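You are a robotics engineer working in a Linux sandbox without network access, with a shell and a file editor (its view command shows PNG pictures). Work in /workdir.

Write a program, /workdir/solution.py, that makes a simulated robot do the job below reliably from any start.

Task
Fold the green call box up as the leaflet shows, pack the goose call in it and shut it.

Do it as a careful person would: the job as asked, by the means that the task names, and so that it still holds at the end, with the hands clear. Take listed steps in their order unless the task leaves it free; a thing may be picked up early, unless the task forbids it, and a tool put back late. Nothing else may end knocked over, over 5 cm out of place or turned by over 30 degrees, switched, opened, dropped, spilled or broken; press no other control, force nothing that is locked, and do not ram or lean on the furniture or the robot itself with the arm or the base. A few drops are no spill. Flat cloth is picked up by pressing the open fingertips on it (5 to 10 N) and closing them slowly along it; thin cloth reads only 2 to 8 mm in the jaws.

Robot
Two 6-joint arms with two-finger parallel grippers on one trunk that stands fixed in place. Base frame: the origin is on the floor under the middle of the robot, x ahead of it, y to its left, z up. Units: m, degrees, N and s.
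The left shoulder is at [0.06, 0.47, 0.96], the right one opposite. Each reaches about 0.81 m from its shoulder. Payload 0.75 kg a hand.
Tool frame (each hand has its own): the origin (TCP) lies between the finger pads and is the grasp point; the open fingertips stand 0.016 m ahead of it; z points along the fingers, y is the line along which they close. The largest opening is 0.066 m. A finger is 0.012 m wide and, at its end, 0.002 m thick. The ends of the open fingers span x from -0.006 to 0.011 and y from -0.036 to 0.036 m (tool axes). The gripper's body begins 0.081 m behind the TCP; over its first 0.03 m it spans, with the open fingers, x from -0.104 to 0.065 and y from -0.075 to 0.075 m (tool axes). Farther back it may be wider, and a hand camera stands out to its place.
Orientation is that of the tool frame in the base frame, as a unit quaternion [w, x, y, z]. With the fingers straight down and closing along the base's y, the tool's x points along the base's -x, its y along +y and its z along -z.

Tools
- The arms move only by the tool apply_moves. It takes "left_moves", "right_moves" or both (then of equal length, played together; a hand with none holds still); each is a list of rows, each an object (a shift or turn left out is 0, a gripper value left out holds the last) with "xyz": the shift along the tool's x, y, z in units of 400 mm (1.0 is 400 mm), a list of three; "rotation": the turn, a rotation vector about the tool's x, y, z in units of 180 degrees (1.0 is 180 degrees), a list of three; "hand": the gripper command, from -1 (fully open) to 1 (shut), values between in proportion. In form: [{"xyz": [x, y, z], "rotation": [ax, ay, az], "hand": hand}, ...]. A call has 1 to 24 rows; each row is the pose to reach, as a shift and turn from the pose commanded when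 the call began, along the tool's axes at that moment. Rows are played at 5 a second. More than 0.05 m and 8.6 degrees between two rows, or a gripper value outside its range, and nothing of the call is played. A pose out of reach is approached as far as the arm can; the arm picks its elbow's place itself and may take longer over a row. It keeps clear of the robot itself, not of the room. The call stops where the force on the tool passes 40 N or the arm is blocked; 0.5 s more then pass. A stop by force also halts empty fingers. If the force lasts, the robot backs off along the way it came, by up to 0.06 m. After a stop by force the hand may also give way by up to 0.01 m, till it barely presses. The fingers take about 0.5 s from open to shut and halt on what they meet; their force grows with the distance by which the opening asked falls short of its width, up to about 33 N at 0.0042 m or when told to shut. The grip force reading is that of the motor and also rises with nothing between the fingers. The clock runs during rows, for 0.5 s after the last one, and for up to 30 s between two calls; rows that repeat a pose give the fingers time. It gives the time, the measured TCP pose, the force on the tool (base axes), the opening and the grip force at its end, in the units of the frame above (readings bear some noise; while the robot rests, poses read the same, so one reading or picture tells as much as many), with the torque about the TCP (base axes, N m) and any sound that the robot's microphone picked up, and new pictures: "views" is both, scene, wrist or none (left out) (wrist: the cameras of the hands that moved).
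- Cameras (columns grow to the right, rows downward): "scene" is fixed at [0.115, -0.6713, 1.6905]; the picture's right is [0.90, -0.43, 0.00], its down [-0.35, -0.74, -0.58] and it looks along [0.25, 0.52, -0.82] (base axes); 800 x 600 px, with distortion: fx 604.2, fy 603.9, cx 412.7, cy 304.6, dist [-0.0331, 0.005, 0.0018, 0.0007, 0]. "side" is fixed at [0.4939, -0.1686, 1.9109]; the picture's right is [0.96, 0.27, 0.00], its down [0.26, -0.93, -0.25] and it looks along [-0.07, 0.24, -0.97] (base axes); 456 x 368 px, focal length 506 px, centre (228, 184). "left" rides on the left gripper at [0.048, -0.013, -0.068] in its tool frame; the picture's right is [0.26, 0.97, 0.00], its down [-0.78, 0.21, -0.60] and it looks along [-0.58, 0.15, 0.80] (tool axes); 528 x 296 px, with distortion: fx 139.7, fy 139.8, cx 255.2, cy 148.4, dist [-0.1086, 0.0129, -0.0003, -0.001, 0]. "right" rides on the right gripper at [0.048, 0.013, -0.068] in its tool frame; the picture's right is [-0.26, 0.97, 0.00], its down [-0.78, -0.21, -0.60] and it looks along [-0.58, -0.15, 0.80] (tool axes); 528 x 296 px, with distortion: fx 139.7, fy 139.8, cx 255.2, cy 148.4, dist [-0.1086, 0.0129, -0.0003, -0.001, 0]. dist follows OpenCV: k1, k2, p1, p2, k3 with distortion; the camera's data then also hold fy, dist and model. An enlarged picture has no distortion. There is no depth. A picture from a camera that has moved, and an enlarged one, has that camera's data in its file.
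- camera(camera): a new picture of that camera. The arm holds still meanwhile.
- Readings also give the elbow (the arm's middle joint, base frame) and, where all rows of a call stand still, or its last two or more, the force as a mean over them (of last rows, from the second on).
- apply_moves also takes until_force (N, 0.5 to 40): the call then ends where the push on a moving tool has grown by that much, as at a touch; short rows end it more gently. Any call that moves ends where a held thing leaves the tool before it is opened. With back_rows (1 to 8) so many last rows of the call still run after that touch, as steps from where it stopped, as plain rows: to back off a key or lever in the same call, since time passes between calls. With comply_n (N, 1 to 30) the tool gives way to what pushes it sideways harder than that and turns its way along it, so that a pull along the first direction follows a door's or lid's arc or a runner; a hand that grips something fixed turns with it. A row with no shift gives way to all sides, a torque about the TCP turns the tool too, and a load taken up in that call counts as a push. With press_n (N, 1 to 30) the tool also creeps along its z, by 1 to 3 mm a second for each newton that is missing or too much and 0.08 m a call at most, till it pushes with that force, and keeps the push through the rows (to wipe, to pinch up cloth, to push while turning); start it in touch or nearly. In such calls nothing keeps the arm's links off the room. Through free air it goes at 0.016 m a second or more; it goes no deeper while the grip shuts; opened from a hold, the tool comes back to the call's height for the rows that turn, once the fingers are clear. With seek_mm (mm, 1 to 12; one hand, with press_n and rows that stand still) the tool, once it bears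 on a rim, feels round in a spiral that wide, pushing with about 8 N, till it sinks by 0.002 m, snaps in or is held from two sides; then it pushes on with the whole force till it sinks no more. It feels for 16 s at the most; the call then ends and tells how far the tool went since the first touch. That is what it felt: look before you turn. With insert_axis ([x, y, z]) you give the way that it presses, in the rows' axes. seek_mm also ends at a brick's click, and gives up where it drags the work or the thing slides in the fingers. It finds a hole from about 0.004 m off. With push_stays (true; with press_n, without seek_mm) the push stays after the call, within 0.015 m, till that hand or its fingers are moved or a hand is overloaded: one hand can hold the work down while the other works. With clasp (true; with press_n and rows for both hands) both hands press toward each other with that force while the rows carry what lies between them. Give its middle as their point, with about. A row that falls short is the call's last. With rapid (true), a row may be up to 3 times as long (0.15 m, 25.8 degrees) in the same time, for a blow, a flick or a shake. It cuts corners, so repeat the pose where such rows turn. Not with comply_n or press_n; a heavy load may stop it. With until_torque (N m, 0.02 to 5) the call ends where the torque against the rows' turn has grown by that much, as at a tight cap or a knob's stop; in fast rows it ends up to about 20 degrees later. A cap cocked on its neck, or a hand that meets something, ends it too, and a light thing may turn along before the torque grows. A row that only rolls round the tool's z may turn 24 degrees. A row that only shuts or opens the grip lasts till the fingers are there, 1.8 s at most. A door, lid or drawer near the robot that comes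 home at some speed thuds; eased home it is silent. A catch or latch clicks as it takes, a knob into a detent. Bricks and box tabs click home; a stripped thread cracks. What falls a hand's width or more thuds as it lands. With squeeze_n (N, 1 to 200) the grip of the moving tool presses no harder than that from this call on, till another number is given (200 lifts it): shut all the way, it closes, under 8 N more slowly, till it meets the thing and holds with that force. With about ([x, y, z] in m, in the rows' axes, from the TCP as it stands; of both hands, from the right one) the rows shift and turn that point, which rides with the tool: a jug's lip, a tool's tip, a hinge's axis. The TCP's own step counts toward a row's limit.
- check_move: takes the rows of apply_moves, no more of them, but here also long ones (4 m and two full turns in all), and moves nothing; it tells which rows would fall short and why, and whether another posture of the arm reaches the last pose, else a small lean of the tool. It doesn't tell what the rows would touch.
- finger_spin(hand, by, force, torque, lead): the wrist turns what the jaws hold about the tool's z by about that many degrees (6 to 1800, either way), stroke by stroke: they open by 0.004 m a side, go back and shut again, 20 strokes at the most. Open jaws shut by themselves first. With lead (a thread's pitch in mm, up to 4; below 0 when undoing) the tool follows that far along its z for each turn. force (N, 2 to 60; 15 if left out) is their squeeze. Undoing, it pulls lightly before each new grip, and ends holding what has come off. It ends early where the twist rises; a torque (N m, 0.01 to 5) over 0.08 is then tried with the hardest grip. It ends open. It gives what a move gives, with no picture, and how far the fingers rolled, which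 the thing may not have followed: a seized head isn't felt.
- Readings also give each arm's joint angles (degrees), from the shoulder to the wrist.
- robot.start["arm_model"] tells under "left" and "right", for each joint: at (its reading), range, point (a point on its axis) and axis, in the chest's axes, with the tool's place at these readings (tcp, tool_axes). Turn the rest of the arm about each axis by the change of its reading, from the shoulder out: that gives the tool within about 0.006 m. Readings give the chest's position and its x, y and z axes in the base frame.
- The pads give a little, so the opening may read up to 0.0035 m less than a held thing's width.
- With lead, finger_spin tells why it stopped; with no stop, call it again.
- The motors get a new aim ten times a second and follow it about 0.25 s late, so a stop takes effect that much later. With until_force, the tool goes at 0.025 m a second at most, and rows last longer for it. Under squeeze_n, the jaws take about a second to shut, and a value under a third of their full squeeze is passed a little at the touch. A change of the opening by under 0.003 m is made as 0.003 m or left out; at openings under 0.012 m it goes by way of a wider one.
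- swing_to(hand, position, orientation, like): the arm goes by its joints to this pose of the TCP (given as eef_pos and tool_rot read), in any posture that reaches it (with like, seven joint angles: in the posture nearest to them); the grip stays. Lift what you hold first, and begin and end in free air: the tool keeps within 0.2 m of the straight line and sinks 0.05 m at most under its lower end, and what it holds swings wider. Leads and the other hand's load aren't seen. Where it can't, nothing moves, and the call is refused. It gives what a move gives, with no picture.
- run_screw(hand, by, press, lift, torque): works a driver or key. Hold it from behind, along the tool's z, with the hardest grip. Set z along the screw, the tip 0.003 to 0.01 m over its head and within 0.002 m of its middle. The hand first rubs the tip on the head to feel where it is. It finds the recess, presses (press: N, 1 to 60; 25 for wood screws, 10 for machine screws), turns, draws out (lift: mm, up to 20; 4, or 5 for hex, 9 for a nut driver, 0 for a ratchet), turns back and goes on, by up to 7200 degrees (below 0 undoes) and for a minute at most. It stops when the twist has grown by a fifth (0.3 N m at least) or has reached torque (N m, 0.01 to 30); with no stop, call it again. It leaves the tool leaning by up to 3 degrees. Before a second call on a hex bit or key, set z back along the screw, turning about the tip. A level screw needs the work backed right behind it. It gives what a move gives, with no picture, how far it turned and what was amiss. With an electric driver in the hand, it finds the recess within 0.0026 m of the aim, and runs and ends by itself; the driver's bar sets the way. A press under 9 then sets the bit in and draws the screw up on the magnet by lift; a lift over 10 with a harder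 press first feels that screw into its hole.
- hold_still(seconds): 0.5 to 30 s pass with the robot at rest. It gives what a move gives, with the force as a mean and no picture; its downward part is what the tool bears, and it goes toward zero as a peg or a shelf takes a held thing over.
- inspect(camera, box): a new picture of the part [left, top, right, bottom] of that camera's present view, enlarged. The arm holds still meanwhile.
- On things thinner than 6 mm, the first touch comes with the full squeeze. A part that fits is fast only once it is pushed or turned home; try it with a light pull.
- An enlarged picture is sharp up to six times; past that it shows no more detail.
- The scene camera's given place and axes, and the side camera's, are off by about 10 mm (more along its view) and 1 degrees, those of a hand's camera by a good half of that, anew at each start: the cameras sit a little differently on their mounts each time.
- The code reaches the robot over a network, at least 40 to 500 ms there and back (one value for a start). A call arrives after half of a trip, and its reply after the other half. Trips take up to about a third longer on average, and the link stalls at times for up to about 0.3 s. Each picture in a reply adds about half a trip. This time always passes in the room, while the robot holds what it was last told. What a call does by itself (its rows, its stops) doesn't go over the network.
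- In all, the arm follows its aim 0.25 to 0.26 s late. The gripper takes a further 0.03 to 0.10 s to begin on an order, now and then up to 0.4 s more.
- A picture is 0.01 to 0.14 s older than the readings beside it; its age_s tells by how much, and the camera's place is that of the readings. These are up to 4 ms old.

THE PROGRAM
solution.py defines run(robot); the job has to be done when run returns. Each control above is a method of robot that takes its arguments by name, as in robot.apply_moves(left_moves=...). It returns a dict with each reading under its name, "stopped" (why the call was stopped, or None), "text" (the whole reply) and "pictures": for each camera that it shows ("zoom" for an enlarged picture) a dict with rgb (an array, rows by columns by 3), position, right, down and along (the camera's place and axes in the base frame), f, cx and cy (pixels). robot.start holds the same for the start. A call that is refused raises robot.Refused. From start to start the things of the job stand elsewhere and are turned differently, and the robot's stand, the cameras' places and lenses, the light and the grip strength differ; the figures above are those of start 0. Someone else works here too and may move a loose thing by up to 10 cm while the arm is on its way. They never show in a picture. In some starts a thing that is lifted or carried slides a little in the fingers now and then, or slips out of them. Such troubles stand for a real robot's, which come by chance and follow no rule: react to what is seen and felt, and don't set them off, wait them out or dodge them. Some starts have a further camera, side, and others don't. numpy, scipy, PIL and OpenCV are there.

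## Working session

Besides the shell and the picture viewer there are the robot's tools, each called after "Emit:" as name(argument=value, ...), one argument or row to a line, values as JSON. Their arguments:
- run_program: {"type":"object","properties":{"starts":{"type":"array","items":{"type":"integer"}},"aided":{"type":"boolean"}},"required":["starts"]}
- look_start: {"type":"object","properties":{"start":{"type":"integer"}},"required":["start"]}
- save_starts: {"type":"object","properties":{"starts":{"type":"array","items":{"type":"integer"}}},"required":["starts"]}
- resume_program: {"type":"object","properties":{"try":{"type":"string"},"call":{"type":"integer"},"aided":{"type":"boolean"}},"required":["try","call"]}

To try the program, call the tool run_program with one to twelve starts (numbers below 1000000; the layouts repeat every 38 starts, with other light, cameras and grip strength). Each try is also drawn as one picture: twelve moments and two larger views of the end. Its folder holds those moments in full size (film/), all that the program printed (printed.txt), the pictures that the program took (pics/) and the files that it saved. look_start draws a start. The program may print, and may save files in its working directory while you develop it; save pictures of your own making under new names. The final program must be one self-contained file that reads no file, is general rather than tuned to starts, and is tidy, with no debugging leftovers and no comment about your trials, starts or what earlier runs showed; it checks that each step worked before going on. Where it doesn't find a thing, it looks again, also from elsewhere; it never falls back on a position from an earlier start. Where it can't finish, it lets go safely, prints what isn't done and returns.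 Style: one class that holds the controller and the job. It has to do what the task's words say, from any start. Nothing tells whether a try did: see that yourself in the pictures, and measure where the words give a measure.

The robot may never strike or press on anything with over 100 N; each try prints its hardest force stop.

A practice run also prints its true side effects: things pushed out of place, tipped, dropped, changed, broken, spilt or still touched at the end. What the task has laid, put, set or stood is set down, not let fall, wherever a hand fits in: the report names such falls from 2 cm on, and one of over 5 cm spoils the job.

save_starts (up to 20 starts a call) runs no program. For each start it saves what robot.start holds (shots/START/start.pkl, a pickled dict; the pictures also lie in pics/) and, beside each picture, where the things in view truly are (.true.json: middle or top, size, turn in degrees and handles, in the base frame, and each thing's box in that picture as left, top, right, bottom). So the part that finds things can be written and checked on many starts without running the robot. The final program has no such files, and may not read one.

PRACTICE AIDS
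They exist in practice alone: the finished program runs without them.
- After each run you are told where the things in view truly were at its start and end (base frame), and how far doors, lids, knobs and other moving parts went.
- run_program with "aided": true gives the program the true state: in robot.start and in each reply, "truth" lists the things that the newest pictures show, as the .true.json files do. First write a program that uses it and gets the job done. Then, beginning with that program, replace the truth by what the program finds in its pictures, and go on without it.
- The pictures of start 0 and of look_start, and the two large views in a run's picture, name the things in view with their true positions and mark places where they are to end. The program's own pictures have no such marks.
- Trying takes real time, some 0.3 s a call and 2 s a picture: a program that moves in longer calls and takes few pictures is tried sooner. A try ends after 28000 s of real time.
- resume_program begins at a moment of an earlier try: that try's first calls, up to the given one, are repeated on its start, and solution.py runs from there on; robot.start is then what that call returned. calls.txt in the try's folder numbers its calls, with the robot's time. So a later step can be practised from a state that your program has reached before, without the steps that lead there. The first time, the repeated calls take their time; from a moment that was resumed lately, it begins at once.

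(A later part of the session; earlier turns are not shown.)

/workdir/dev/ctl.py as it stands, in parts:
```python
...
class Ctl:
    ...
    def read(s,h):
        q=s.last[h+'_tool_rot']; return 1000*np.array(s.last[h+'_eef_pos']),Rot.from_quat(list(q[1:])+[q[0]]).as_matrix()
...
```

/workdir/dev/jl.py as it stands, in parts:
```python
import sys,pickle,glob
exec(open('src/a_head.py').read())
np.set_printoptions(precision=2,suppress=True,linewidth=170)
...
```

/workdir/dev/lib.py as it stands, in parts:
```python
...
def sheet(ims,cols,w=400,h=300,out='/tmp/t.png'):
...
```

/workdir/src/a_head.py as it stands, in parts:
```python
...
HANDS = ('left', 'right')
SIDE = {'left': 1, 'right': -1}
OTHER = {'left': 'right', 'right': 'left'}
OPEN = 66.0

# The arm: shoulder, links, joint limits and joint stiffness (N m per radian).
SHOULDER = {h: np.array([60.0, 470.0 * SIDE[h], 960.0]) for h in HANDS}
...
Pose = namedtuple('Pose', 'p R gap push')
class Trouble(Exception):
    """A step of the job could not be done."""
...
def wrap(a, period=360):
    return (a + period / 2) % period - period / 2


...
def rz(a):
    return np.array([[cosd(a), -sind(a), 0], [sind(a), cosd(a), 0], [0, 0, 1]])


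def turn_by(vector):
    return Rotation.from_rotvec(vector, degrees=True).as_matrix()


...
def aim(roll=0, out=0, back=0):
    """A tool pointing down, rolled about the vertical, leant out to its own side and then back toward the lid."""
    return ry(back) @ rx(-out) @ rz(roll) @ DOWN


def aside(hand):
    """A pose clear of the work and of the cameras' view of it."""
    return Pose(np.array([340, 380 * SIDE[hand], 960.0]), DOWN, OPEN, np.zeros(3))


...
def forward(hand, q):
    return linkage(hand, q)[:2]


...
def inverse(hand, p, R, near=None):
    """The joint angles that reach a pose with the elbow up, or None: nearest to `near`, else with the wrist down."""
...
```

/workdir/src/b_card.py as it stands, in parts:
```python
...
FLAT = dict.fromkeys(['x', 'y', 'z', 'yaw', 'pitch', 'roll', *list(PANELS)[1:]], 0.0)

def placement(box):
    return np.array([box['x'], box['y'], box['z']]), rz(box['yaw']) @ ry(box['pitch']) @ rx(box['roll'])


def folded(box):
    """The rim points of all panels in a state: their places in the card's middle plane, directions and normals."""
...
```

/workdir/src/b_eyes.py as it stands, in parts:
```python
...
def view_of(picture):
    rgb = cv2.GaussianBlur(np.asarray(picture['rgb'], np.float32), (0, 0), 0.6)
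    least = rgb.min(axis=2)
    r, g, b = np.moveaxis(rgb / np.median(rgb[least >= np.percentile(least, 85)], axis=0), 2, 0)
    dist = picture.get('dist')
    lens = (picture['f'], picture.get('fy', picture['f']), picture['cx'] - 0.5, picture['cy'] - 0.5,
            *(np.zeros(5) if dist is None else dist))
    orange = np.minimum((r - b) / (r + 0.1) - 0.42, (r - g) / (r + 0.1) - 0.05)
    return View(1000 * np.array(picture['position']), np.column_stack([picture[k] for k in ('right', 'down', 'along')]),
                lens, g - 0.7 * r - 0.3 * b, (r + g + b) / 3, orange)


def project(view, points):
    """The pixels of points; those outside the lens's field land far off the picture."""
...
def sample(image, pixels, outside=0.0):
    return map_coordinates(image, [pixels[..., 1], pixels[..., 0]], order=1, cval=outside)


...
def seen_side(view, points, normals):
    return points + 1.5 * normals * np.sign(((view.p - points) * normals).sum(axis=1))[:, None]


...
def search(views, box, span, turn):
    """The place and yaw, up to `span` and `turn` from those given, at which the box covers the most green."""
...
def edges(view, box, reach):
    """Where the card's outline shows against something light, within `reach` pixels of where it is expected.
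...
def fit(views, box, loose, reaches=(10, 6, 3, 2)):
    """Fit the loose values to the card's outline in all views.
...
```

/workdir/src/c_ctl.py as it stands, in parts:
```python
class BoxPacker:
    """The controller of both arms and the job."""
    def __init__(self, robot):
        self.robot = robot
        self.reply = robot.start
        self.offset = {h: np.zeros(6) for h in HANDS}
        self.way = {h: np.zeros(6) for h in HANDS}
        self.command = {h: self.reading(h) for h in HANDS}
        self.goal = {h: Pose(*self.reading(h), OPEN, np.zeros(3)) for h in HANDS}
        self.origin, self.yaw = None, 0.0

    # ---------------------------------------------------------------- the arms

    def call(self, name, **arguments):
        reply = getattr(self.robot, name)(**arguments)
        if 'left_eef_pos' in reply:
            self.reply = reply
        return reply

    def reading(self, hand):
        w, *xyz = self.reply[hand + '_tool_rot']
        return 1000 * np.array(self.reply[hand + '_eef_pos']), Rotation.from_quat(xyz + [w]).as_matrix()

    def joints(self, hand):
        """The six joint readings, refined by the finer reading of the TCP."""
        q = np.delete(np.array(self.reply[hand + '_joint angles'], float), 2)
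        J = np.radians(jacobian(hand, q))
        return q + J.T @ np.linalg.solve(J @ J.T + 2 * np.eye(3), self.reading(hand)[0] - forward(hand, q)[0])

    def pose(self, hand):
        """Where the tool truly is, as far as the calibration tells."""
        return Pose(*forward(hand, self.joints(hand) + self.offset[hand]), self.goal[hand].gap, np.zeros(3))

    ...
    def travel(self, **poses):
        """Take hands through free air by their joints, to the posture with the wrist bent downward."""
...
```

View /tmp/t.png

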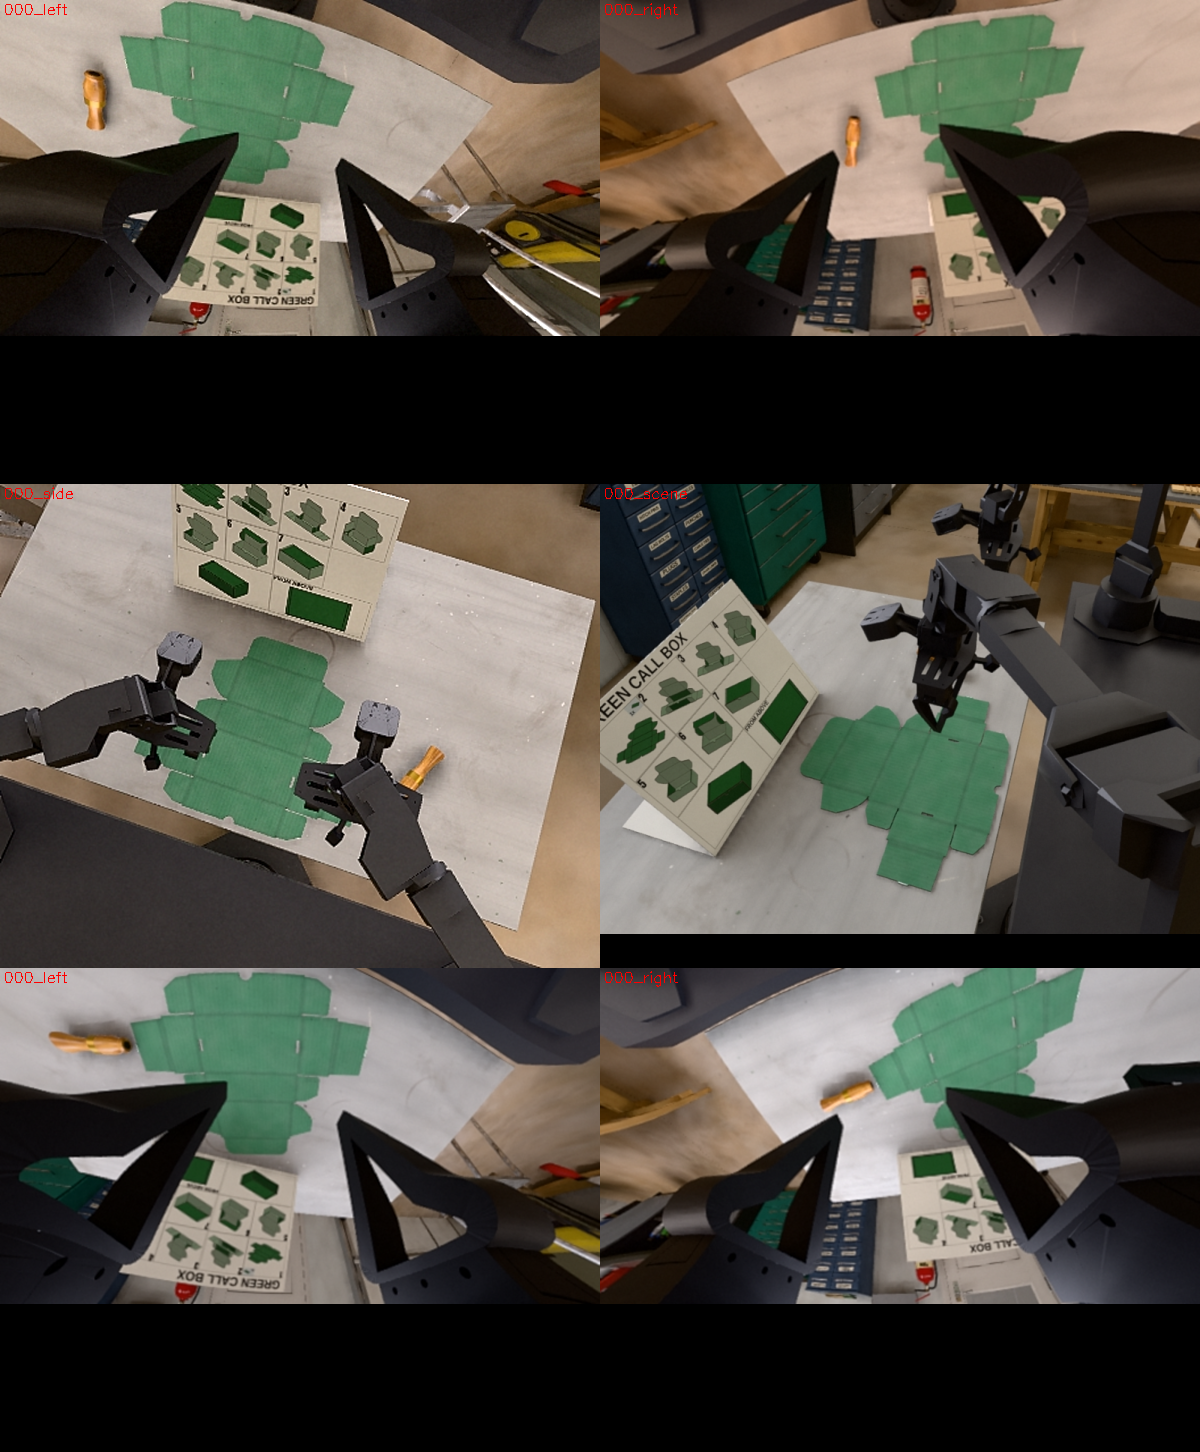

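```bash
cd /workdir && cat > /tmp/c1.py <<'E'
exec(open('/workdir/dev/lib.py').read())
ims=[]
for n in range(0,38,2):
    st=pickle.load(open('shots/%d/start.pkl'%n,'rb'))
    T={t['name']:t for c in st['pictures'] for t in json.load(open('shots/%d/pics/000_%s.true.json'%(n,c)))['things']}
    c=np.array(T['goose call']['centre'])*1000
    for cam in ('right','scene'):
        pic=st['pictures'][cam]; v=view_of(pic)
        g=np.stack(np.meshgrid(np.arange(-120,120,2.),np.arange(-120,120,2.),0),-1)[:,:,0]+c
        px=project(v,g)
        rgb=np.stack([sample(np.asarray(pic['rgb'],np.float32)[...,k],px) for k in (2,1,0)],-1).astype(np.uint8)
        o=sample(v.orange,px,-1); l=sample(v.light,px)
        m=np.zeros_like(rgb); m[...,2]=np.clip(128+o*600,0,255); m[...,1]=(o>0)*255; m[...,0]=np.clip(l*200,0,255)
        ims+= [rgb,m]
sheet(ims,12,120,120)
E
python3 /tmp/c1.py
```

```text
(no output)
```

View /tmp/t.png

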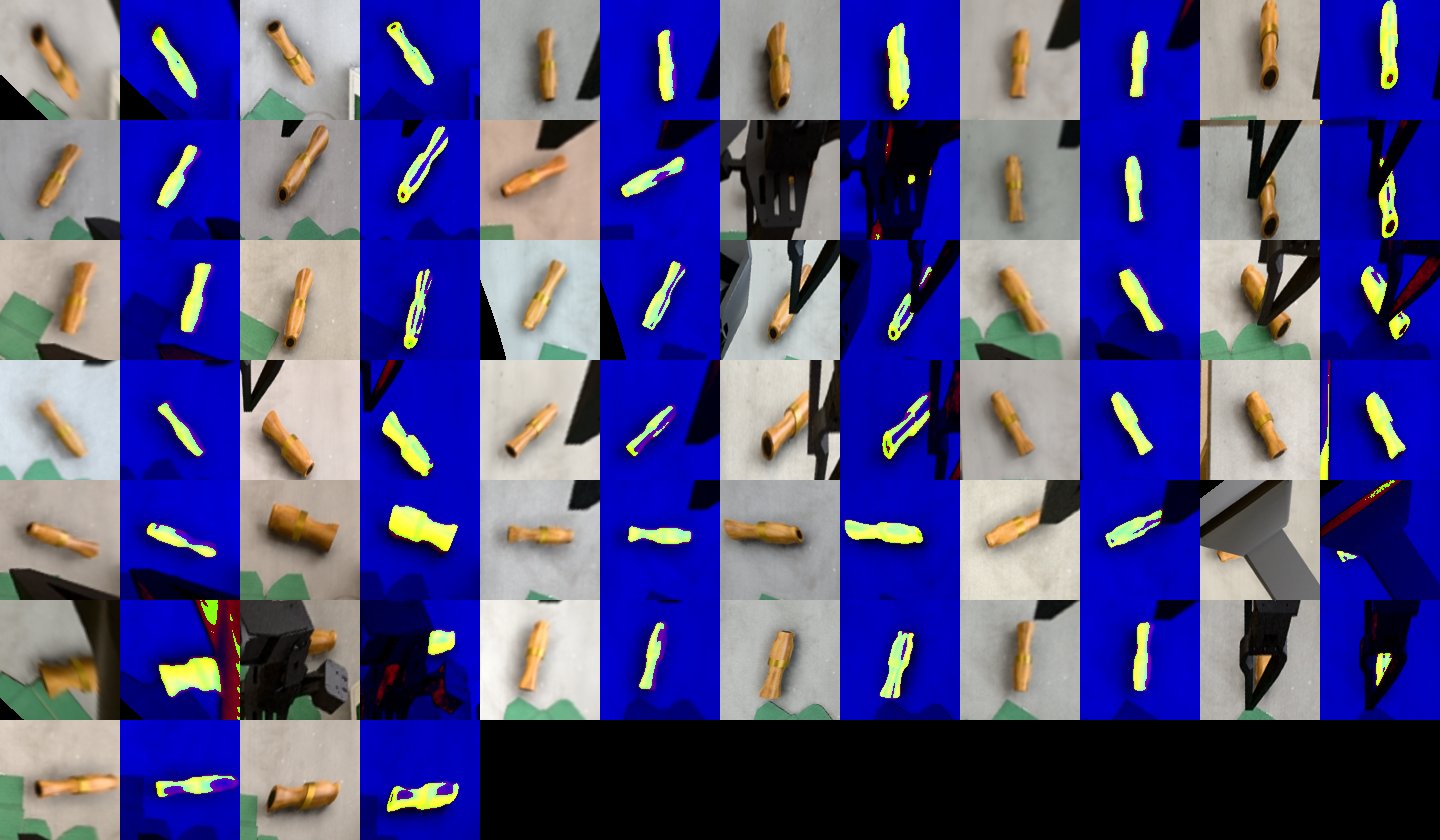

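```bash
cd /workdir && python3 - <<'E'
s=open('src/b_eyes.py').read()
s=s.replace("orange = np.minimum((r - b) / (r + 0.1) - 0.42, (r - g) / (r + 0.1) - 0.05)","orange = np.minimum((r - b) / (r + 0.1) - 0.24, (r - g) / (r + 0.1) - 0.03)")
s+='''

def calls_in(view):
    """Every orange patch of the call's size in a view, as its misfit, centre and heading."""
    grid = np.stack(np.meshgrid(np.arange(120, 820, 2.0), np.arange(-620, 520, 2.0), TABLE + 16), -1)[:, :, 0]
    pixels, disc = project(view, grid), cv2.getStructuringElement(cv2.MORPH_ELLIPSE, (7, 7))
    light = sample(view.light, pixels)
    mask = cv2.morphologyEx(np.uint8((sample(view.orange, pixels) > 0) & (light > 0.13)), cv2.MORPH_CLOSE, disc)
    clear = (light > 0.3) | (sample(view.green, pixels) > 0.06)
    found = []
    for contour in cv2.findContours(mask, cv2.RETR_EXTERNAL, cv2.CHAIN_APPROX_SIMPLE)[0]:
        if not 400 < cv2.contourArea(contour) < 2500:
            continue
        patch = cv2.drawContours(np.zeros_like(mask), [contour], 0, 1, -1)
        points = grid[patch > 0]
        axes = np.linalg.eigh(np.cov(points[:, :2].T))[1]
        low, high = np.percentile(points[:, :2] @ axes, (0.5, 99.5), axis=0)
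        centre = np.r_[axes @ (low + high) / 2, TABLE + 16]
        slant = np.abs((view.p - centre)[:2] @ axes) / (view.p - centre)[2]
        misfit = np.abs(high - low - [32 * np.hypot(1, slant[0]), 128 + 22 * slant[1]]).sum()
        around = cv2.dilate(patch, disc, iterations=2) > cv2.dilate(patch, disc)
        found.append((misfit + 60 * (1 - clear[around].mean()) + 5 * slant.sum(), centre,
                      np.degrees(np.arctan2(axes[1, 1], axes[0, 1]))))
    return found
'''
open('src/b_eyes.py','w').write(s)
s=open('src/a_head.py').read()
s=s.replace("OPEN = 66.0\n","OPEN = 66.0\nTABLE = 740.0\n")
open('src/a_head.py','w').write(s)
E
cat > /tmp/c2.py <<'E'
exec(open('/workdir/dev/lib.py').read())
for n in range(38):
    st=pickle.load(open('shots/%d/start.pkl'%n,'rb'))
    T={t['name']:t for c in st['pictures'] for t in json.load(open('shots/%d/pics/000_%s.true.json'%(n,c)))['things']}
    c=np.array(T['goose call']['centre'])*1000; o='%2d'%n
    for cam,pic in st['pictures'].items():
        o+=' | '+cam[:2]
        for m,p,a in calls_in(view_of(pic)):
            if m<45: o+=' %d:%d/%d'%(m,np.linalg.norm(p-c),abs(wrap(a-T['goose call']['yaw'],180)))
    print(o)
E
time python3 /tmp/c2.py
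```

```text
 0 | sc 8:22/1 | ri 12:10/1 | le 12:20/0 | si 8:2/0
 1 | sc 12:12/0 | ri 8:22/4 | le 11:7/1 | si 10:5/0
 2 | sc 30:13/4 | ri 9:15/3 | le 19:4/0 | si
 3 | sc 31:37/1 | ri 9:16/3 | le 11:12/0 | si
 4 | sc 30:37/1 | ri 9:7/5 | le 30:47/4 | si 44:23/2
 5 | sc 16:35/1 | ri 7:10/5 | le 15:23/0 | si
 6 | sc 25:31/1 | ri 9:9/4 | le 31:20/0 | si
 7 | sc | ri 10:12/1 | le 14:9/0 | si
 8 | sc | ri 7:15/3 | le 25:19/1 | si
 9 | sc 28:10/2 | ri 19:28/5 | le | si 33:191/67 11:12/0
10 | sc | ri 6:20/1 | le 34:48/1 | si
11 | sc 16:4/1 | ri 11:11/4 | le | si 9:13/0
12 | sc 13:17/1 | ri 21:32/3 | le | si
13 | sc 25:54/2 | ri 8:15/0 | le 29:31/6 | si
14 | sc | ri 16:11/2 | le 27:43/0 | si
15 | sc 18:25/2 | ri 11:3/2 | le | si 10:6/0
16 | sc | ri 15:2/2 | le 14:11/1 | si 21:12/0
17 | sc 14:2/0 | ri 18:20/1 | le 16:13/3 | si
18 | sc 16:55/1 | ri 4:18/0 42:418/40 | le | si
19 | sc 11:18/0 | ri 16:36/1 | le 21:28/2 | si 35:328/35
20 | sc 39:17/3 | ri 15:24/1 | le 11:40/2 | si 10:11/1
21 | sc | ri 9:18/1 | le 26:33/0 | si 42:19/1
22 | sc 15:11/1 34:391/52 | ri 8:19/2 | le | si 41:631/26 24:190/21
23 | sc 19:32/3 | ri 16:14/1 | le 21:43/5 | si 7:10/1
24 | sc 25:24/0 | ri 13:3/0 | le | si
25 | sc 41:31/3 | ri 23:21/3 | le 13:5/0 | si 44:19/2
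26 | sc 22:38/3 | ri 9:10/0 | le | si 37:7/2
27 | sc 9:11/1 | ri | le | si 5:9/0
28 | sc | ri 28:26/1 | le | si
29 | sc 14:16/3 | ri 19:36/2 | le 33:34/1 | si 22:13/2
30 | sc | ri | le | si 8:21/0
31 | sc 23:15/4 | ri | le | si 8:9/0
32 | sc 11:11/1 | ri 10:15/0 | le | si 25:5/1
33 | sc 10:6/0 | ri 9:6/1 | le | si
34 | sc | ri 10:9/0 | le 18:44/2 | si 24:11/0
35 | sc 19:19/3 | ri 9:9/1 | le 23:9/6 | si 33:14/0 30:467/57
36 | sc 17:32/2 | ri 28:34/0 | le 9:32/4 | si 5:4/1
37 | sc 13:6/1 | ri 12:29/3 | le 16:22/6 | si
real	0m6.944s
user	0m6.675s
sys	0m0.436s
```

```bash
cd /workdir && cat > src/d_look.py <<'E'

    # ---------------------------------------------------------------- the cameras

    def view(self, camera):
        """A new picture, placed where the calibration says that the camera is."""
        view = view_of(self.call('camera', camera=camera)['pictures'][camera])
        p, R = mounted(camera, self.mount[camera], self.joints(camera) + self.offset[camera] if camera in HANDS else None)
        return view._replace(p=p, R=R)

    def gaze(self, hand, target, roll=0, out=35, back=0, distance=220):
        """The pose in which a hand, and so its camera, points at a place on the table."""
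        mirror = np.diag([1.0, SIDE[hand], 1.0])
        R = mirror @ aim(roll, out, back) @ mirror
        return Pose(np.r_[target[:2], TABLE] - distance * R[:, 2], R, OPEN, np.zeros(3))

    def find_blank(self):
        """Search the whole table for the flat blank."""
        for out, back in ((45, 0), (45, -20), (55, 10)):
            self.travel(**{h: self.gaze(h, (350, 60 + 60 * SIDE[h]), 0, out, back, 300) for h in HANDS})
            views = [self.view(camera) for camera in self.mount]
            box = search(views, {**FLAT, 'x': 350, 'y': 60, 'z': TABLE}, 260, 180)
            if sum(fit([view], search([view], box, 45, 8), AFLOAT)[1] > 0.7 for view in views) >= 2:
                return box
        raise Trouble('the flat blank is not to be seen')

    def calibrate(self):
        """Learn the joints' offsets and the cameras' places from many views of the flat blank."""
        for _ in range(3):
            box, shots = self.find_blank(), []
            middle = placement(box)[0] + rz(box['yaw']) @ [60, 0, 0]

            def shoot(camera):
                view = self.view(camera)
                seen, agreed, _ = fit([view], search([view], box, 45, 8), AFLOAT)
                if agreed > 0.7:
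                    shots.append((camera, self.joints(camera) if camera in HANDS else None, view, edges(view, seen, 2)))

            for hand in HANDS:
                target = np.clip(middle[0], 340, 400), SIDE[hand] * np.clip(SIDE[hand] * middle[1], -40, 150)
                self.travel(**{OTHER[hand]: aside(OTHER[hand])})
                for gaze in GAZES:
                    self.travel(**{hand: self.gaze(hand, target, *gaze)})
                    shoot(hand)
            self.travel(right=aside('right'))
            for camera in self.mount.keys() - HANDS:
                shoot(camera)
            box, offset, mount, spread = adjust(box, shots, self.offset, self.mount)
            if spread < 1 and all(sum(shot[0] == h for shot in shots) >= 4 for h in HANDS):
                self.offset, self.mount = offset, mount
                self.goal = {h: self.pose(h) for h in HANDS}
                return box
        raise Trouble('the cameras and the arms do not agree')
E
cat >> src/b_eyes.py <<'E'


def mounted(camera, mount, joints):
    """The place and axes of a camera: a hand's camera rides on the tool."""
    tcp, tool = forward(camera, joints) if camera in HANDS else (np.zeros(3), np.eye(3))
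    return tcp + tool @ mount[0], tool @ mount[1]


def adjust(box, shots, offset, mount):
    """The blank's place, the joints' offsets and the cameras' mounts that best explain all shots of the blank.

    Also gives by how many pixels the worst shot is still off.
    """
    def unpack(x):
        arms, cameras = x[4:16].reshape(2, 6), x[16:].reshape(-1, 6)
        return ({**box, **{name: box[name] + d for name, d in zip(('x', 'y', 'yaw', 'z'), x * np.r_[50, 50, 10, 1, x[4:]])}},
                {h: offset[h] + 4 * d for h, d in zip(HANDS, arms)},
                {camera: (p + (5 if camera in HANDS else 12) * d[:3], R @ turn_by((0.35 if camera in HANDS else 1) * d[3:]))
                 for (camera, (p, R)), d in zip(mount.items(), cameras)})

    def misses(x):
        blank, offsets, mounts = unpack(x)
        points, _, normals = folded(blank)
        for camera, q, view, (i, pixels, out, _) in shots:
            p, R = mounted(camera, mounts[camera], q + offsets[camera] if camera in HANDS else None)
            view = view._replace(p=p, R=R)
            yield ((project(view, seen_side(view, points[i], normals[i])) - pixels) * out).sum(axis=1)

    x = least_squares(lambda x: np.concatenate([*(m / 2 for m in misses(x)), x]), np.zeros(16 + 6 * len(mount)),
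                      loss='soft_l1').x
    return *unpack(x), max(np.median(np.abs(m)) for m in misses(x))
E
python3 - <<'E'
s=open('/workdir/src/b_card.py').read()
s=s.replace('''

def placement(box):''','''
AFLOAT = dict(x=30, y=30, z=30, yaw=8, pitch=6, roll=6)  # how far the box may seem off to an uncalibrated camera
GAZES = ((0, 55, 0, 240), (-80, 50, 0, 220), (-60, 25, -25, 240), (0, 20, -30, 200), (60, 25, -20, 240), (80, 40, 10, 220),
         (0, 30, 22, 260), (0, 15, 0, 150))


def placement(box):''',1).replace("0.0)\n\nAFLOAT","0.0)\nAFLOAT")
open('/workdir/src/b_card.py','w').write(s)
s=open('/workdir/src/c_ctl.py').read()
s=s.replace("""        self.origin, self.yaw = None, 0.0
""","""        self.origin, self.yaw = None, 0.0
        self.mount = {}
        for camera, picture in robot.start['pictures'].items():
            view, (p, R) = view_of(picture), self.reading(camera) if camera in HANDS else (np.zeros(3), np.eye(3))
            self.mount[camera] = R.T @ (view.p - p), R.T @ view.R
""")
open('/workdir/src/c_ctl.py','w').write(s)
E
cat > /tmp/g1.py <<'E'
exec(open('/workdir/dev/lib.py').read())
for T in ((340,-40),(400,-40),(340,150),(400,150)):
    for g in GAZES:
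        P=BoxPacker.gaze(None,'left',T,*g); q=inverse('left',P.p,P.R); print(T,g,P.p,q)
for T in ((350,120),(350,0)):
  for g in ((45,0),(45,-20),(55,10)):
    P=BoxPacker.gaze(None,'left',T,0,*g,300); print(T,g,P.p,inverse('left',P.p,P.R))
import pickle
for n in range(0,38,3):
    st=pickle.load(open('shots/%d/start.pkl'%n,'rb')); print(n,np.array(st['left_eef_pos'])*1000,np.array(st['right_eef_pos'])*1000,np.array(st['left_joint angles']),np.array(st['right_joint angles']))
E
python3 /tmp/g1.py
```

```text
(340, -40) (0, 55, 0, 240) [340.  156.6 877.7] [ 28.1  15.7 127.7  87.4  46.3 -43.2]
(340, -40) (-80, 50, 0, 220) [340.  128.5 881.4] [  33.9   15.5  122.7   80.2   40.2 -110.9]
(340, -40) (-60, 25, -25, 240) [248.1  61.4 937.1] [ 71.    4.8 115.8 -27.   29.6  25.5]
(340, -40) (0, 20, -30, 200) [246.   28.4 902.8] [ 76.1  15.2 108.9 -41.5  34.4 101.1]
(340, -40) (60, 25, -20, 240) [265.6  61.4 944.4] [ 66.1   5.6 111.9 -12.2  32.1 130.2]
(340, -40) (80, 40, 10, 220) [369.3 101.4 906. ] [ 35.6  20.6 102.4  50.9  50.7  87.8]
(340, -40) (0, 30, 22, 260) [424.3  90.  948.8] [33.1 34.6 67.7 37.2 80.  31.7]
(340, -40) (0, 15, 0, 150) [340.   -1.2 884.9] [56.3 34.7 73.7  9.6 59.3 52.3]
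(400, -40) (0, 55, 0, 240) [400.  156.6 877.7] [ 23.8  22.5 115.2  79.3  49.7 -36.3]
(400, -40) (-80, 50, 0, 220) [400.  128.5 881.4] [  29.    22.4  110.6   72.1   44.7 -104.8]
(400, -40) (-60, 25, -25, 240) [308.1  61.4 937.1] [ 62.1   8.8 110.3 -17.4  28.    9.5]
(400, -40) (0, 20, -30, 200) [306.   28.4 902.8] [ 67.8  18.2 104.3 -36.   31.4  89.2]
(400, -40) (60, 25, -20, 240) [325.6  61.4 944.4] [ 57.9  10.3 105.3  -4.   32.9 116.1]
(400, -40) (80, 40, 10, 220) [429.3 101.4 906. ] [31.3 28.8 88.6 47.4 57.2 90.1]
(400, -40) (0, 30, 22, 260) [484.3  90.  948.8] [29.8 48.3 42.8 36.5 91.  35.7]
(400, -40) (0, 15, 0, 150) [400.   -1.2 884.9] [51.  42.5 59.6 10.2 66.4 47.8]
(340, 150) (0, 55, 0, 240) [340.  346.6 877.7] [ -8.2  11.3 135.2  63.   65.5 -53.1]
(340, 150) (-80, 50, 0, 220) [340.  318.5 881.4] [  -0.3    7.7  135.2   63.    59.3 -125.5]
(340, 150) (-60, 25, -25, 240) [248.1 251.4 937.1] [ 50.3 -27.1 147.7  -3.3  24.6 -12.8]
(340, 150) (0, 20, -30, 200) [246.  218.4 902.8] [ 63.3 -14.7 146.5 -45.4  21.9  96.7]
(340, 150) (60, 25, -20, 240) [265.6 251.4 944.4] [ 43.  -23.8 142.5  11.   30.6  90.6]
(340, 150) (80, 40, 10, 220) [369.3 291.4 906. ] [  8.5   9.3 120.   47.2  63.3  65.3]
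(340, 150) (0, 30, 22, 260) [424.3 280.  948.8] [11.9 20.3 91.5 34.  84.3  9.4]
(340, 150) (0, 15, 0, 150) [340.  188.8 884.9] [ 39.3  10.4 113.4  15.7  47.7  29.6]
(400, 150) (0, 55, 0, 240) [400.  346.6 877.7] [ -6.7  18.8 122.1  61.8  67.4 -47.2]
(400, 150) (-80, 50, 0, 220) [400.  318.5 881.4] [  -0.3   15.8  122.1   60.5   61.7 -120.4]
(400, 150) (-60, 25, -25, 240) [308.1 251.4 937.1] [ 38.  -17.6 140.5  14.1  23.4 -38.9]
(400, 150) (0, 20, -30, 200) [306.  218.4 902.8] [ 50.3  -8.4 140.3 -31.9  15.7  73.2]
(400, 150) (60, 25, -20, 240) [325.6 251.4 944.4] [ 33.4 -14.1 134.3  20.5  31.4  74. ]
(400, 150) (80, 40, 10, 220) [429.3 291.4 906. ] [  7.2  18.4 105.9  45.1  67.5  68.4]
(400, 150) (0, 30, 22, 260) [484.3 280.  948.8] [10.4 31.4 73.3 33.4 91.  12.3]
(400, 150) (0, 15, 0, 150) [400.  188.8 884.9] [ 34.   18.1 101.7  15.6  52.8  25.3]
(350, 120) (45, 0) [350.  332.1 952.1] [ -0.7  -3.2 127.6  50.3  66.9 -26.2]
(350, 120) (45, -20) [277.4 332.1 939.3] [ -1.1 -23.6 152.1  62.   53.7 -49.6]
(350, 120) (55, 10) [379.9 365.7 909.5] [ -9.9  14.7 120.5  54.3  76.6 -34. ]
(350, 0) (45, 0) [350.  212.1 952.1] [ 21.9   0.6 123.   56.   52.3 -12.5]
(350, 0) (45, -20) [277.4 212.1 939.3] [ 34.6 -15.8 145.8  74.6  27.5 -36.1]
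(350, 0) (55, 10) [379.9 245.7 909.5] [ 10.1  14.7 120.5  66.1  64.3 -26.5]
0 [ 361.7  308.8 1075.8] [ 388.7 -623.1 1044. ] [28.1 -2.6  0.  90.1  0.  93.4 27.9] [-24.9   1.8   0.   90.9  -0.1  88.9 -24.8]
3 [ 363.3  205.  1029.1] [ 332.9 -116.2 1019.3] [41.1  9.2  0.  84.2  0.  87.5 41. ] [52.4 18.2  0.  73.2  0.  89.6 52. ]
6 [ 280.8   66.8 1049.3] [ 352.2 -223.9 1005.2] [61.3 21.4  0.  62.6  0.  97.  61.1] [40.1  5.5  0.  93.6  0.  81.6 39.8]
9 [ 419.5  369.1 1028. ] [ 347.8  -55.5 1007.1] [15.6  3.5  0.  91.9  0.1 85.4 15.5] [55.2 31.9  0.  53.6  0.2 95.5 54.8]
12 [ 266.6  110.7 1066.7] [ 324.9 -137.5 1005. ] [60.1 11.6  0.  73.6  0.1 95.7 59.8] [51.4 13.9  0.  82.3  0.1 84.7 51.1]
15 [332.9 116.6 983.5] [ 361.5 -208.3  978. ] [52.3 18.8  0.  79.2  0.  83.  52.1] [41.   9.9  0.  93.2 -0.1 77.8 40.8]
18 [ 278.2   78.9 1057. ] [ 323.8 -140.6 1061.2] [60.9 18.7  0.  65.2  0.  97.1 60.7] [51.3 13.   0.  72.7  0.  95.1 51. ]
21 [ 341.    89.9 1006.9] [ 320.5 -147.4 1040. ] [53.5 23.9  0.  66.8  0.1 90.2 53.1] [51.  11.4  0.  79.1  0.1 90.4 50.7]
24 [ 317.4  154.9 1048.3] [ 326.2 -133.7 1034.4] [50.8  9.9  0.  79.5  0.  91.5 50.5] [51.6 14.4  0.  75.9  0.  90.7 51.4]
27 [400.8 237.2 985.6] [ 363.4 -666.7  991.9] [34.4 12.1  0.  88.5 -0.1 80.2 34.2] [-32.9   2.9   0.   99.6  -0.2  79.1 -32.8]
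30 [397.2 297.3 980.3] [ 360.9 -672.8 1027.2] [27.2  6.   0.  97.9 -0.1 77.  27.2] [-34.    2.    0.   94.    0.   85.7 -34. ]
33 [355.5 218.7 974.5] [ 332.6 -116.   999.8] [40.4  8.   0.  96.5  0.  76.5 40.2] [52.4 18.4  0.  76.7  0.  85.9 52.1]
36 [ 350.1  344.9 1075.6] [287.5  -4.4 991.4] [23.3 -7.7  0.  95.8  0.1 92.7 23.2] [63.9 35.4  0.  50.5  0.1 95.  63.5]
```

```bash
cd /workdir && cat > /tmp/g2.py <<'E'
exec(open('/workdir/dev/lib.py').read())
for n in range(38):
    st=pickle.load(open('shots/%d/start.pkl'%n,'rb'))
    T={t['name']:t for c in st['pictures'] for t in json.load(open('shots/%d/pics/000_%s.true.json'%(n,c)))['things']}
    c=np.array(T['goose call']['centre'])*1000; b=T['green call box']; d=c-SHOULDER['right']
    print('%d: c(%d,%d,%d) r%d rel%d b(%d,%d,%d);'%(n,*c[:2],wrap(T['goose call']['yaw'],180),np.hypot(*d[:2]),wrap(T['goose call']['yaw']-np.degrees(np.arctan2(d[1],d[0])),180),1000*b['centre'][0],1000*b['centre'][1],b['yaw']+90),end='\n' if n%3==2 else ' ')
E
python3 /tmp/g2.py; python3 dev/top.py >/dev/null 2>&1; cat dev/top.py
```

```text
0: c(513,-82,57) r596 rel16 b(377,205,37); 1: c(491,-181,-64) r518 rel82 b(288,68,-6); 2: c(381,-222,84) r405 rel46 b(263,156,-1);
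3: c(415,-133,36) r489 rel-7 b(311,82,23); 4: c(412,-194,89) r447 rel50 b(356,152,-3); 5: c(444,-218,47) r459 rel13 b(363,3,6);
6: c(402,-242,-56) r411 rel-89 b(315,46,-26); 7: c(483,-144,-35) r534 rel-72 b(353,168,16); 8: c(434,-280,-23) r419 rel-49 b(348,35,0);
9: c(398,-58,23) r532 rel-27 b(337,189,0); 10: c(384,-362,85) r341 rel66 b(337,61,21); 11: c(582,-177,75) r598 rel45 b(317,86,14);
12: c(472,-143,-78) r525 rel63 b(292,61,28); 13: c(479,-119,15) r546 rel-24 b(351,120,-7); 14: c(357,-281,-60) r352 rel87 b(331,33,17);
15: c(315,-258,58) r331 rel18 b(230,50,-3); 16: c(433,-27,57) r579 rel7 b(281,174,-13); 17: c(377,-327,54) r347 rel29 b(299,61,-23);
18: c(410,-198,51) r443 rel13 b(241,40,-14); 19: c(503,-171,-56) r534 rel89 b(374,97,-32); 20: c(351,-247,-47) r366 rel-84 b(311,158,22);
21: c(399,-267,-81) r395 rel68 b(341,29,13); 22: c(328,-204,64) r377 rel19 b(331,133,4); 23: c(361,-369,69) r317 rel50 b(291,-22,-3);
24: c(525,-116,21) r584 rel-16 b(340,93,1); 25: c(404,-226,13) r421 rel-22 b(295,186,-19); 26: c(349,-154,2) r428 rel-45 b(296,186,20);
27: c(666,-172,2) r675 rel-24 b(355,160,11); 28: c(369,-172,-25) r429 rel-68 b(337,190,34); 29: c(374,-213,-2) r405 rel-41 b(322,83,-28);
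30: c(577,-108,-5) r631 rel-39 b(371,125,-37); 31: c(556,-100,42) r618 rel5 b(324,154,9); 32: c(404,-190,-76) r443 rel64 b(313,112,-38);
33: c(325,-167,-71) r402 rel60 b(280,81,30); 34: c(409,-281,-86) r396 rel65 b(296,15,33); 35: c(388,-218,-42) r413 rel-79 b(382,51,24);
36: c(458,12,-6) r625 rel-56 b(306,215,5); 37: c(420,-83,38) r528 rel-9 b(259,116,33); import pickle,cv2,numpy as np,json,sys
sys.path.insert(0,'dev'); from vis0 import pix,camR,POLY
S=5.; X=np.arange(900,50,-S); Y=np.arange(600,-700,-S); G=np.stack([*np.meshgrid(X,Y,indexing='ij')],-1); G=np.dstack([G,np.full(G.shape[:2],740.)])/1000
def top(c):
    Z=(G-c['position'])@camR(c); uv=pix(c,Z).astype(np.float32); uv[(Z[...,2]<.05)|(np.hypot(Z[...,0],Z[...,1])>2.3*Z[...,2])]=-9
    return cv2.remap(np.asarray(c['rgb'])[...,::-1].copy(),uv[...,0],uv[...,1],1)
px=lambda x,y:(int((600-y)/S),int((900-x)/S))
ims=[]
for n in range(38):
    s=pickle.load(open(f'shots/{n}/start.pkl','rb')); a=top(s['pictures']['side']); b=top(s['pictures']['scene']); r=top(s['pictures']['right'])
    k=lambda i:i.astype(float)*(150/max(1,np.percentile(i,88)))
    a,b,r=k(a),k(b),k(r); im=np.where((a.mean(2)>60)[...,None],a,np.where((b.mean(2)>60)[...,None],b,r)); im=np.clip(im*1.3,0,255).astype(np.uint8)
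    cv2.rectangle(im,px(540,400),px(100,-400),(255,0,0),1); cv2.line(im,px(585,-360),px(585,-230),(0,0,255),3); cv2.line(im,px(280,-300),px(280,-430),(255,0,255),3)
    cv2.putText(im,str(n),(3,16),0,.6,(0,0,255),2); ims.append(im)
ims+=[0*ims[0]]*4
cv2.imwrite('/tmp/t.png',np.vstack([np.hstack(ims[i:i+7]) for i in range(0,42,7)]))
```

```bash
cd /workdir && for r in 031 032 033 040 042 046; do d=$(ls -d runs/${r}_*); echo $d; python3 - $d <<'E'
import sys,pickle
L=pickle.load(open(sys.argv[1]+'/log.pkl','rb')) ; M=pickle.load(open(sys.argv[1]+'/marks.pkl','rb'))
D={l[0]:l for l in L}
for name,(n,_) in M.items():
    if n in D:
        T={t['name']:t for t in D[n][3].get('truth',[])}
        print(' ',name,n,{k[15:].replace('left','L').replace('right','R').replace(' wall',''):round(t['now']) for k,t in sorted(T.items()) if 'now' in t and abs(t['now'])>.6})
E
done 2>&1 | cut -c1-330
```

```text
runs/031_start8
  loose 19 {'lid': 5}
  under 44 {'front': 11, 'lid': 5}
  front 50 {'front': 33, 'lid': 6}
  lid 56 {'front': 32, 'lid': 5}
  both 62 {'front': 31, 'lid': 5}
  walls 67 {'front': 29, 'lid': 5}
runs/032_start8
  under 36 {'front': 5, 'lid': 5}
  front 42 {'front': 146, 'L front ear': -21, 'lid': 5, 'R front ear': -21}
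  lid 48 {'back': 34, 'front': 146, 'L front ear': -23, 'lid': 8, 'R front ear': -23, 'tuck flap': 1}
  both 54 {'back': 140, 'front': 147, 'L back ear': -6, 'L front ear': -25, 'lid': -27, 'R back ear': -6, 'R front ear': -25}
  walls 58 {'back': 83, 'front': 88, 'L back ear': -4, 'L front ear': -13, 'lid': -15, 'R back ear': -4, 'R front ear': -13}
runs/033_start8
  faced 63 {'back': 81, 'front': 88, 'L back ear': -4, 'L front ear': -13, 'lid': -15, 'R back ear': -4, 'R front ear': -13}
  earsL 85 {'back': 69, 'front': 71, 'L back ear': 96, 'L front ear': 103, 'lid': -15, 'R back ear': -4, 'R front ear': -13}
  earsR 106 {'back': 69, 'front': 73, 'L back ear': 96, 'L front ear': 103, 'lid': -15, 'R back ear': 94, 'R front ear': 103}
runs/040_start8
  sideL 132 {'L back ear': 90, 'L front ear': 90, 'L inner': 85, 'L outer': 90, 'L top': 94, 'lid': -15, 'R back ear': 92, 'R front ear': 97}
  sideR 153 {'front': 90, 'L back ear': 90, 'L front ear': 90, 'L inner': 85, 'L outer': 90, 'L top': 94, 'lid': -15, 'R back ear': 90, 'R front ear': 89, 'R inner': 85, 'R outer': 90, 'R top': 94}
runs/042_start8
  held 161 {'back': 91, 'front': 90, 'L inner': 86, 'L top': 94, 'lid': -10, 'R back ear': 90, 'R front ear': 90, 'R inner': 86, 'R lid wing': -1, 'R outer': 90, 'R top': 94}
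  wingL 169 {'back': 91, 'L inner': 86, 'L lid wing': 94, 'L outer': 90, 'L top': 94, 'lid': -10, 'R back ear': 90, 'R front ear': 90, 'R inner': 86, 'R lid wing': -1, 'R outer': 90, 'R top': 94}
  flap 177 {'back': 91, 'front': 90, 'L inner': 86, 'L lid wing': 94, 'L outer': 90, 'L top': 94, 'lid': -10, 'R front ear': 90, 'R inner': 86, 'R lid wing': -1, 'R outer': 90, 'R top': 93, 'tuck flap': 69}
  wings 188 {'back': 91, 'front': 90, 'L inner': 86, 'L lid wing': 94, 'L outer': 90, 'L top': 94, 'lid': -16, 'R front ear': 90, 'R inner': 86, 'R lid wing': 96, 'R outer': 90, 'R top': 93, 'tuck flap': 60}
  packed 203 {'back': 91, 'front': 89, 'L front ear': 90, 'L inner': 86, 'L lid wing': 94, 'L outer': 90, 'L top': 94, 'lid': -15, 'R front ear': 90, 'R inner': 86, 'R lid wing': 96, 'R top': 93, 'tuck flap': 60}
  tucked 212 {'back': 90, 'front': 89, 'L front ear': 90, 'L inner': 86, 'L lid wing': 94, 'L outer': 90, 'L top': 93, 'lid': -14, 'R front ear': 90, 'R inner': 86, 'R outer': 90, 'R top': 93, 'tuck flap': 59}
  shut 220 {'back': 90, 'front': 89, 'L front ear': 90, 'L lid wing': 94, 'L top': 93, 'lid': -14, 'R back ear': 89, 'R front ear': 90, 'R inner': 86, 'R lid wing': 78, 'R outer': 90, 'R top': 93, 'tuck flap': 59}
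runs/046_start8
  shut 217 {'back': 91, 'front': 89, 'L inner': 86, 'L lid wing': 94, 'L outer': 90, 'L top': 93, 'lid': 92, 'R front ear': 90, 'R inner': 87, 'R lid wing': 96, 'R outer': 90, 'R top': 93, 'tuck flap': 88}
```

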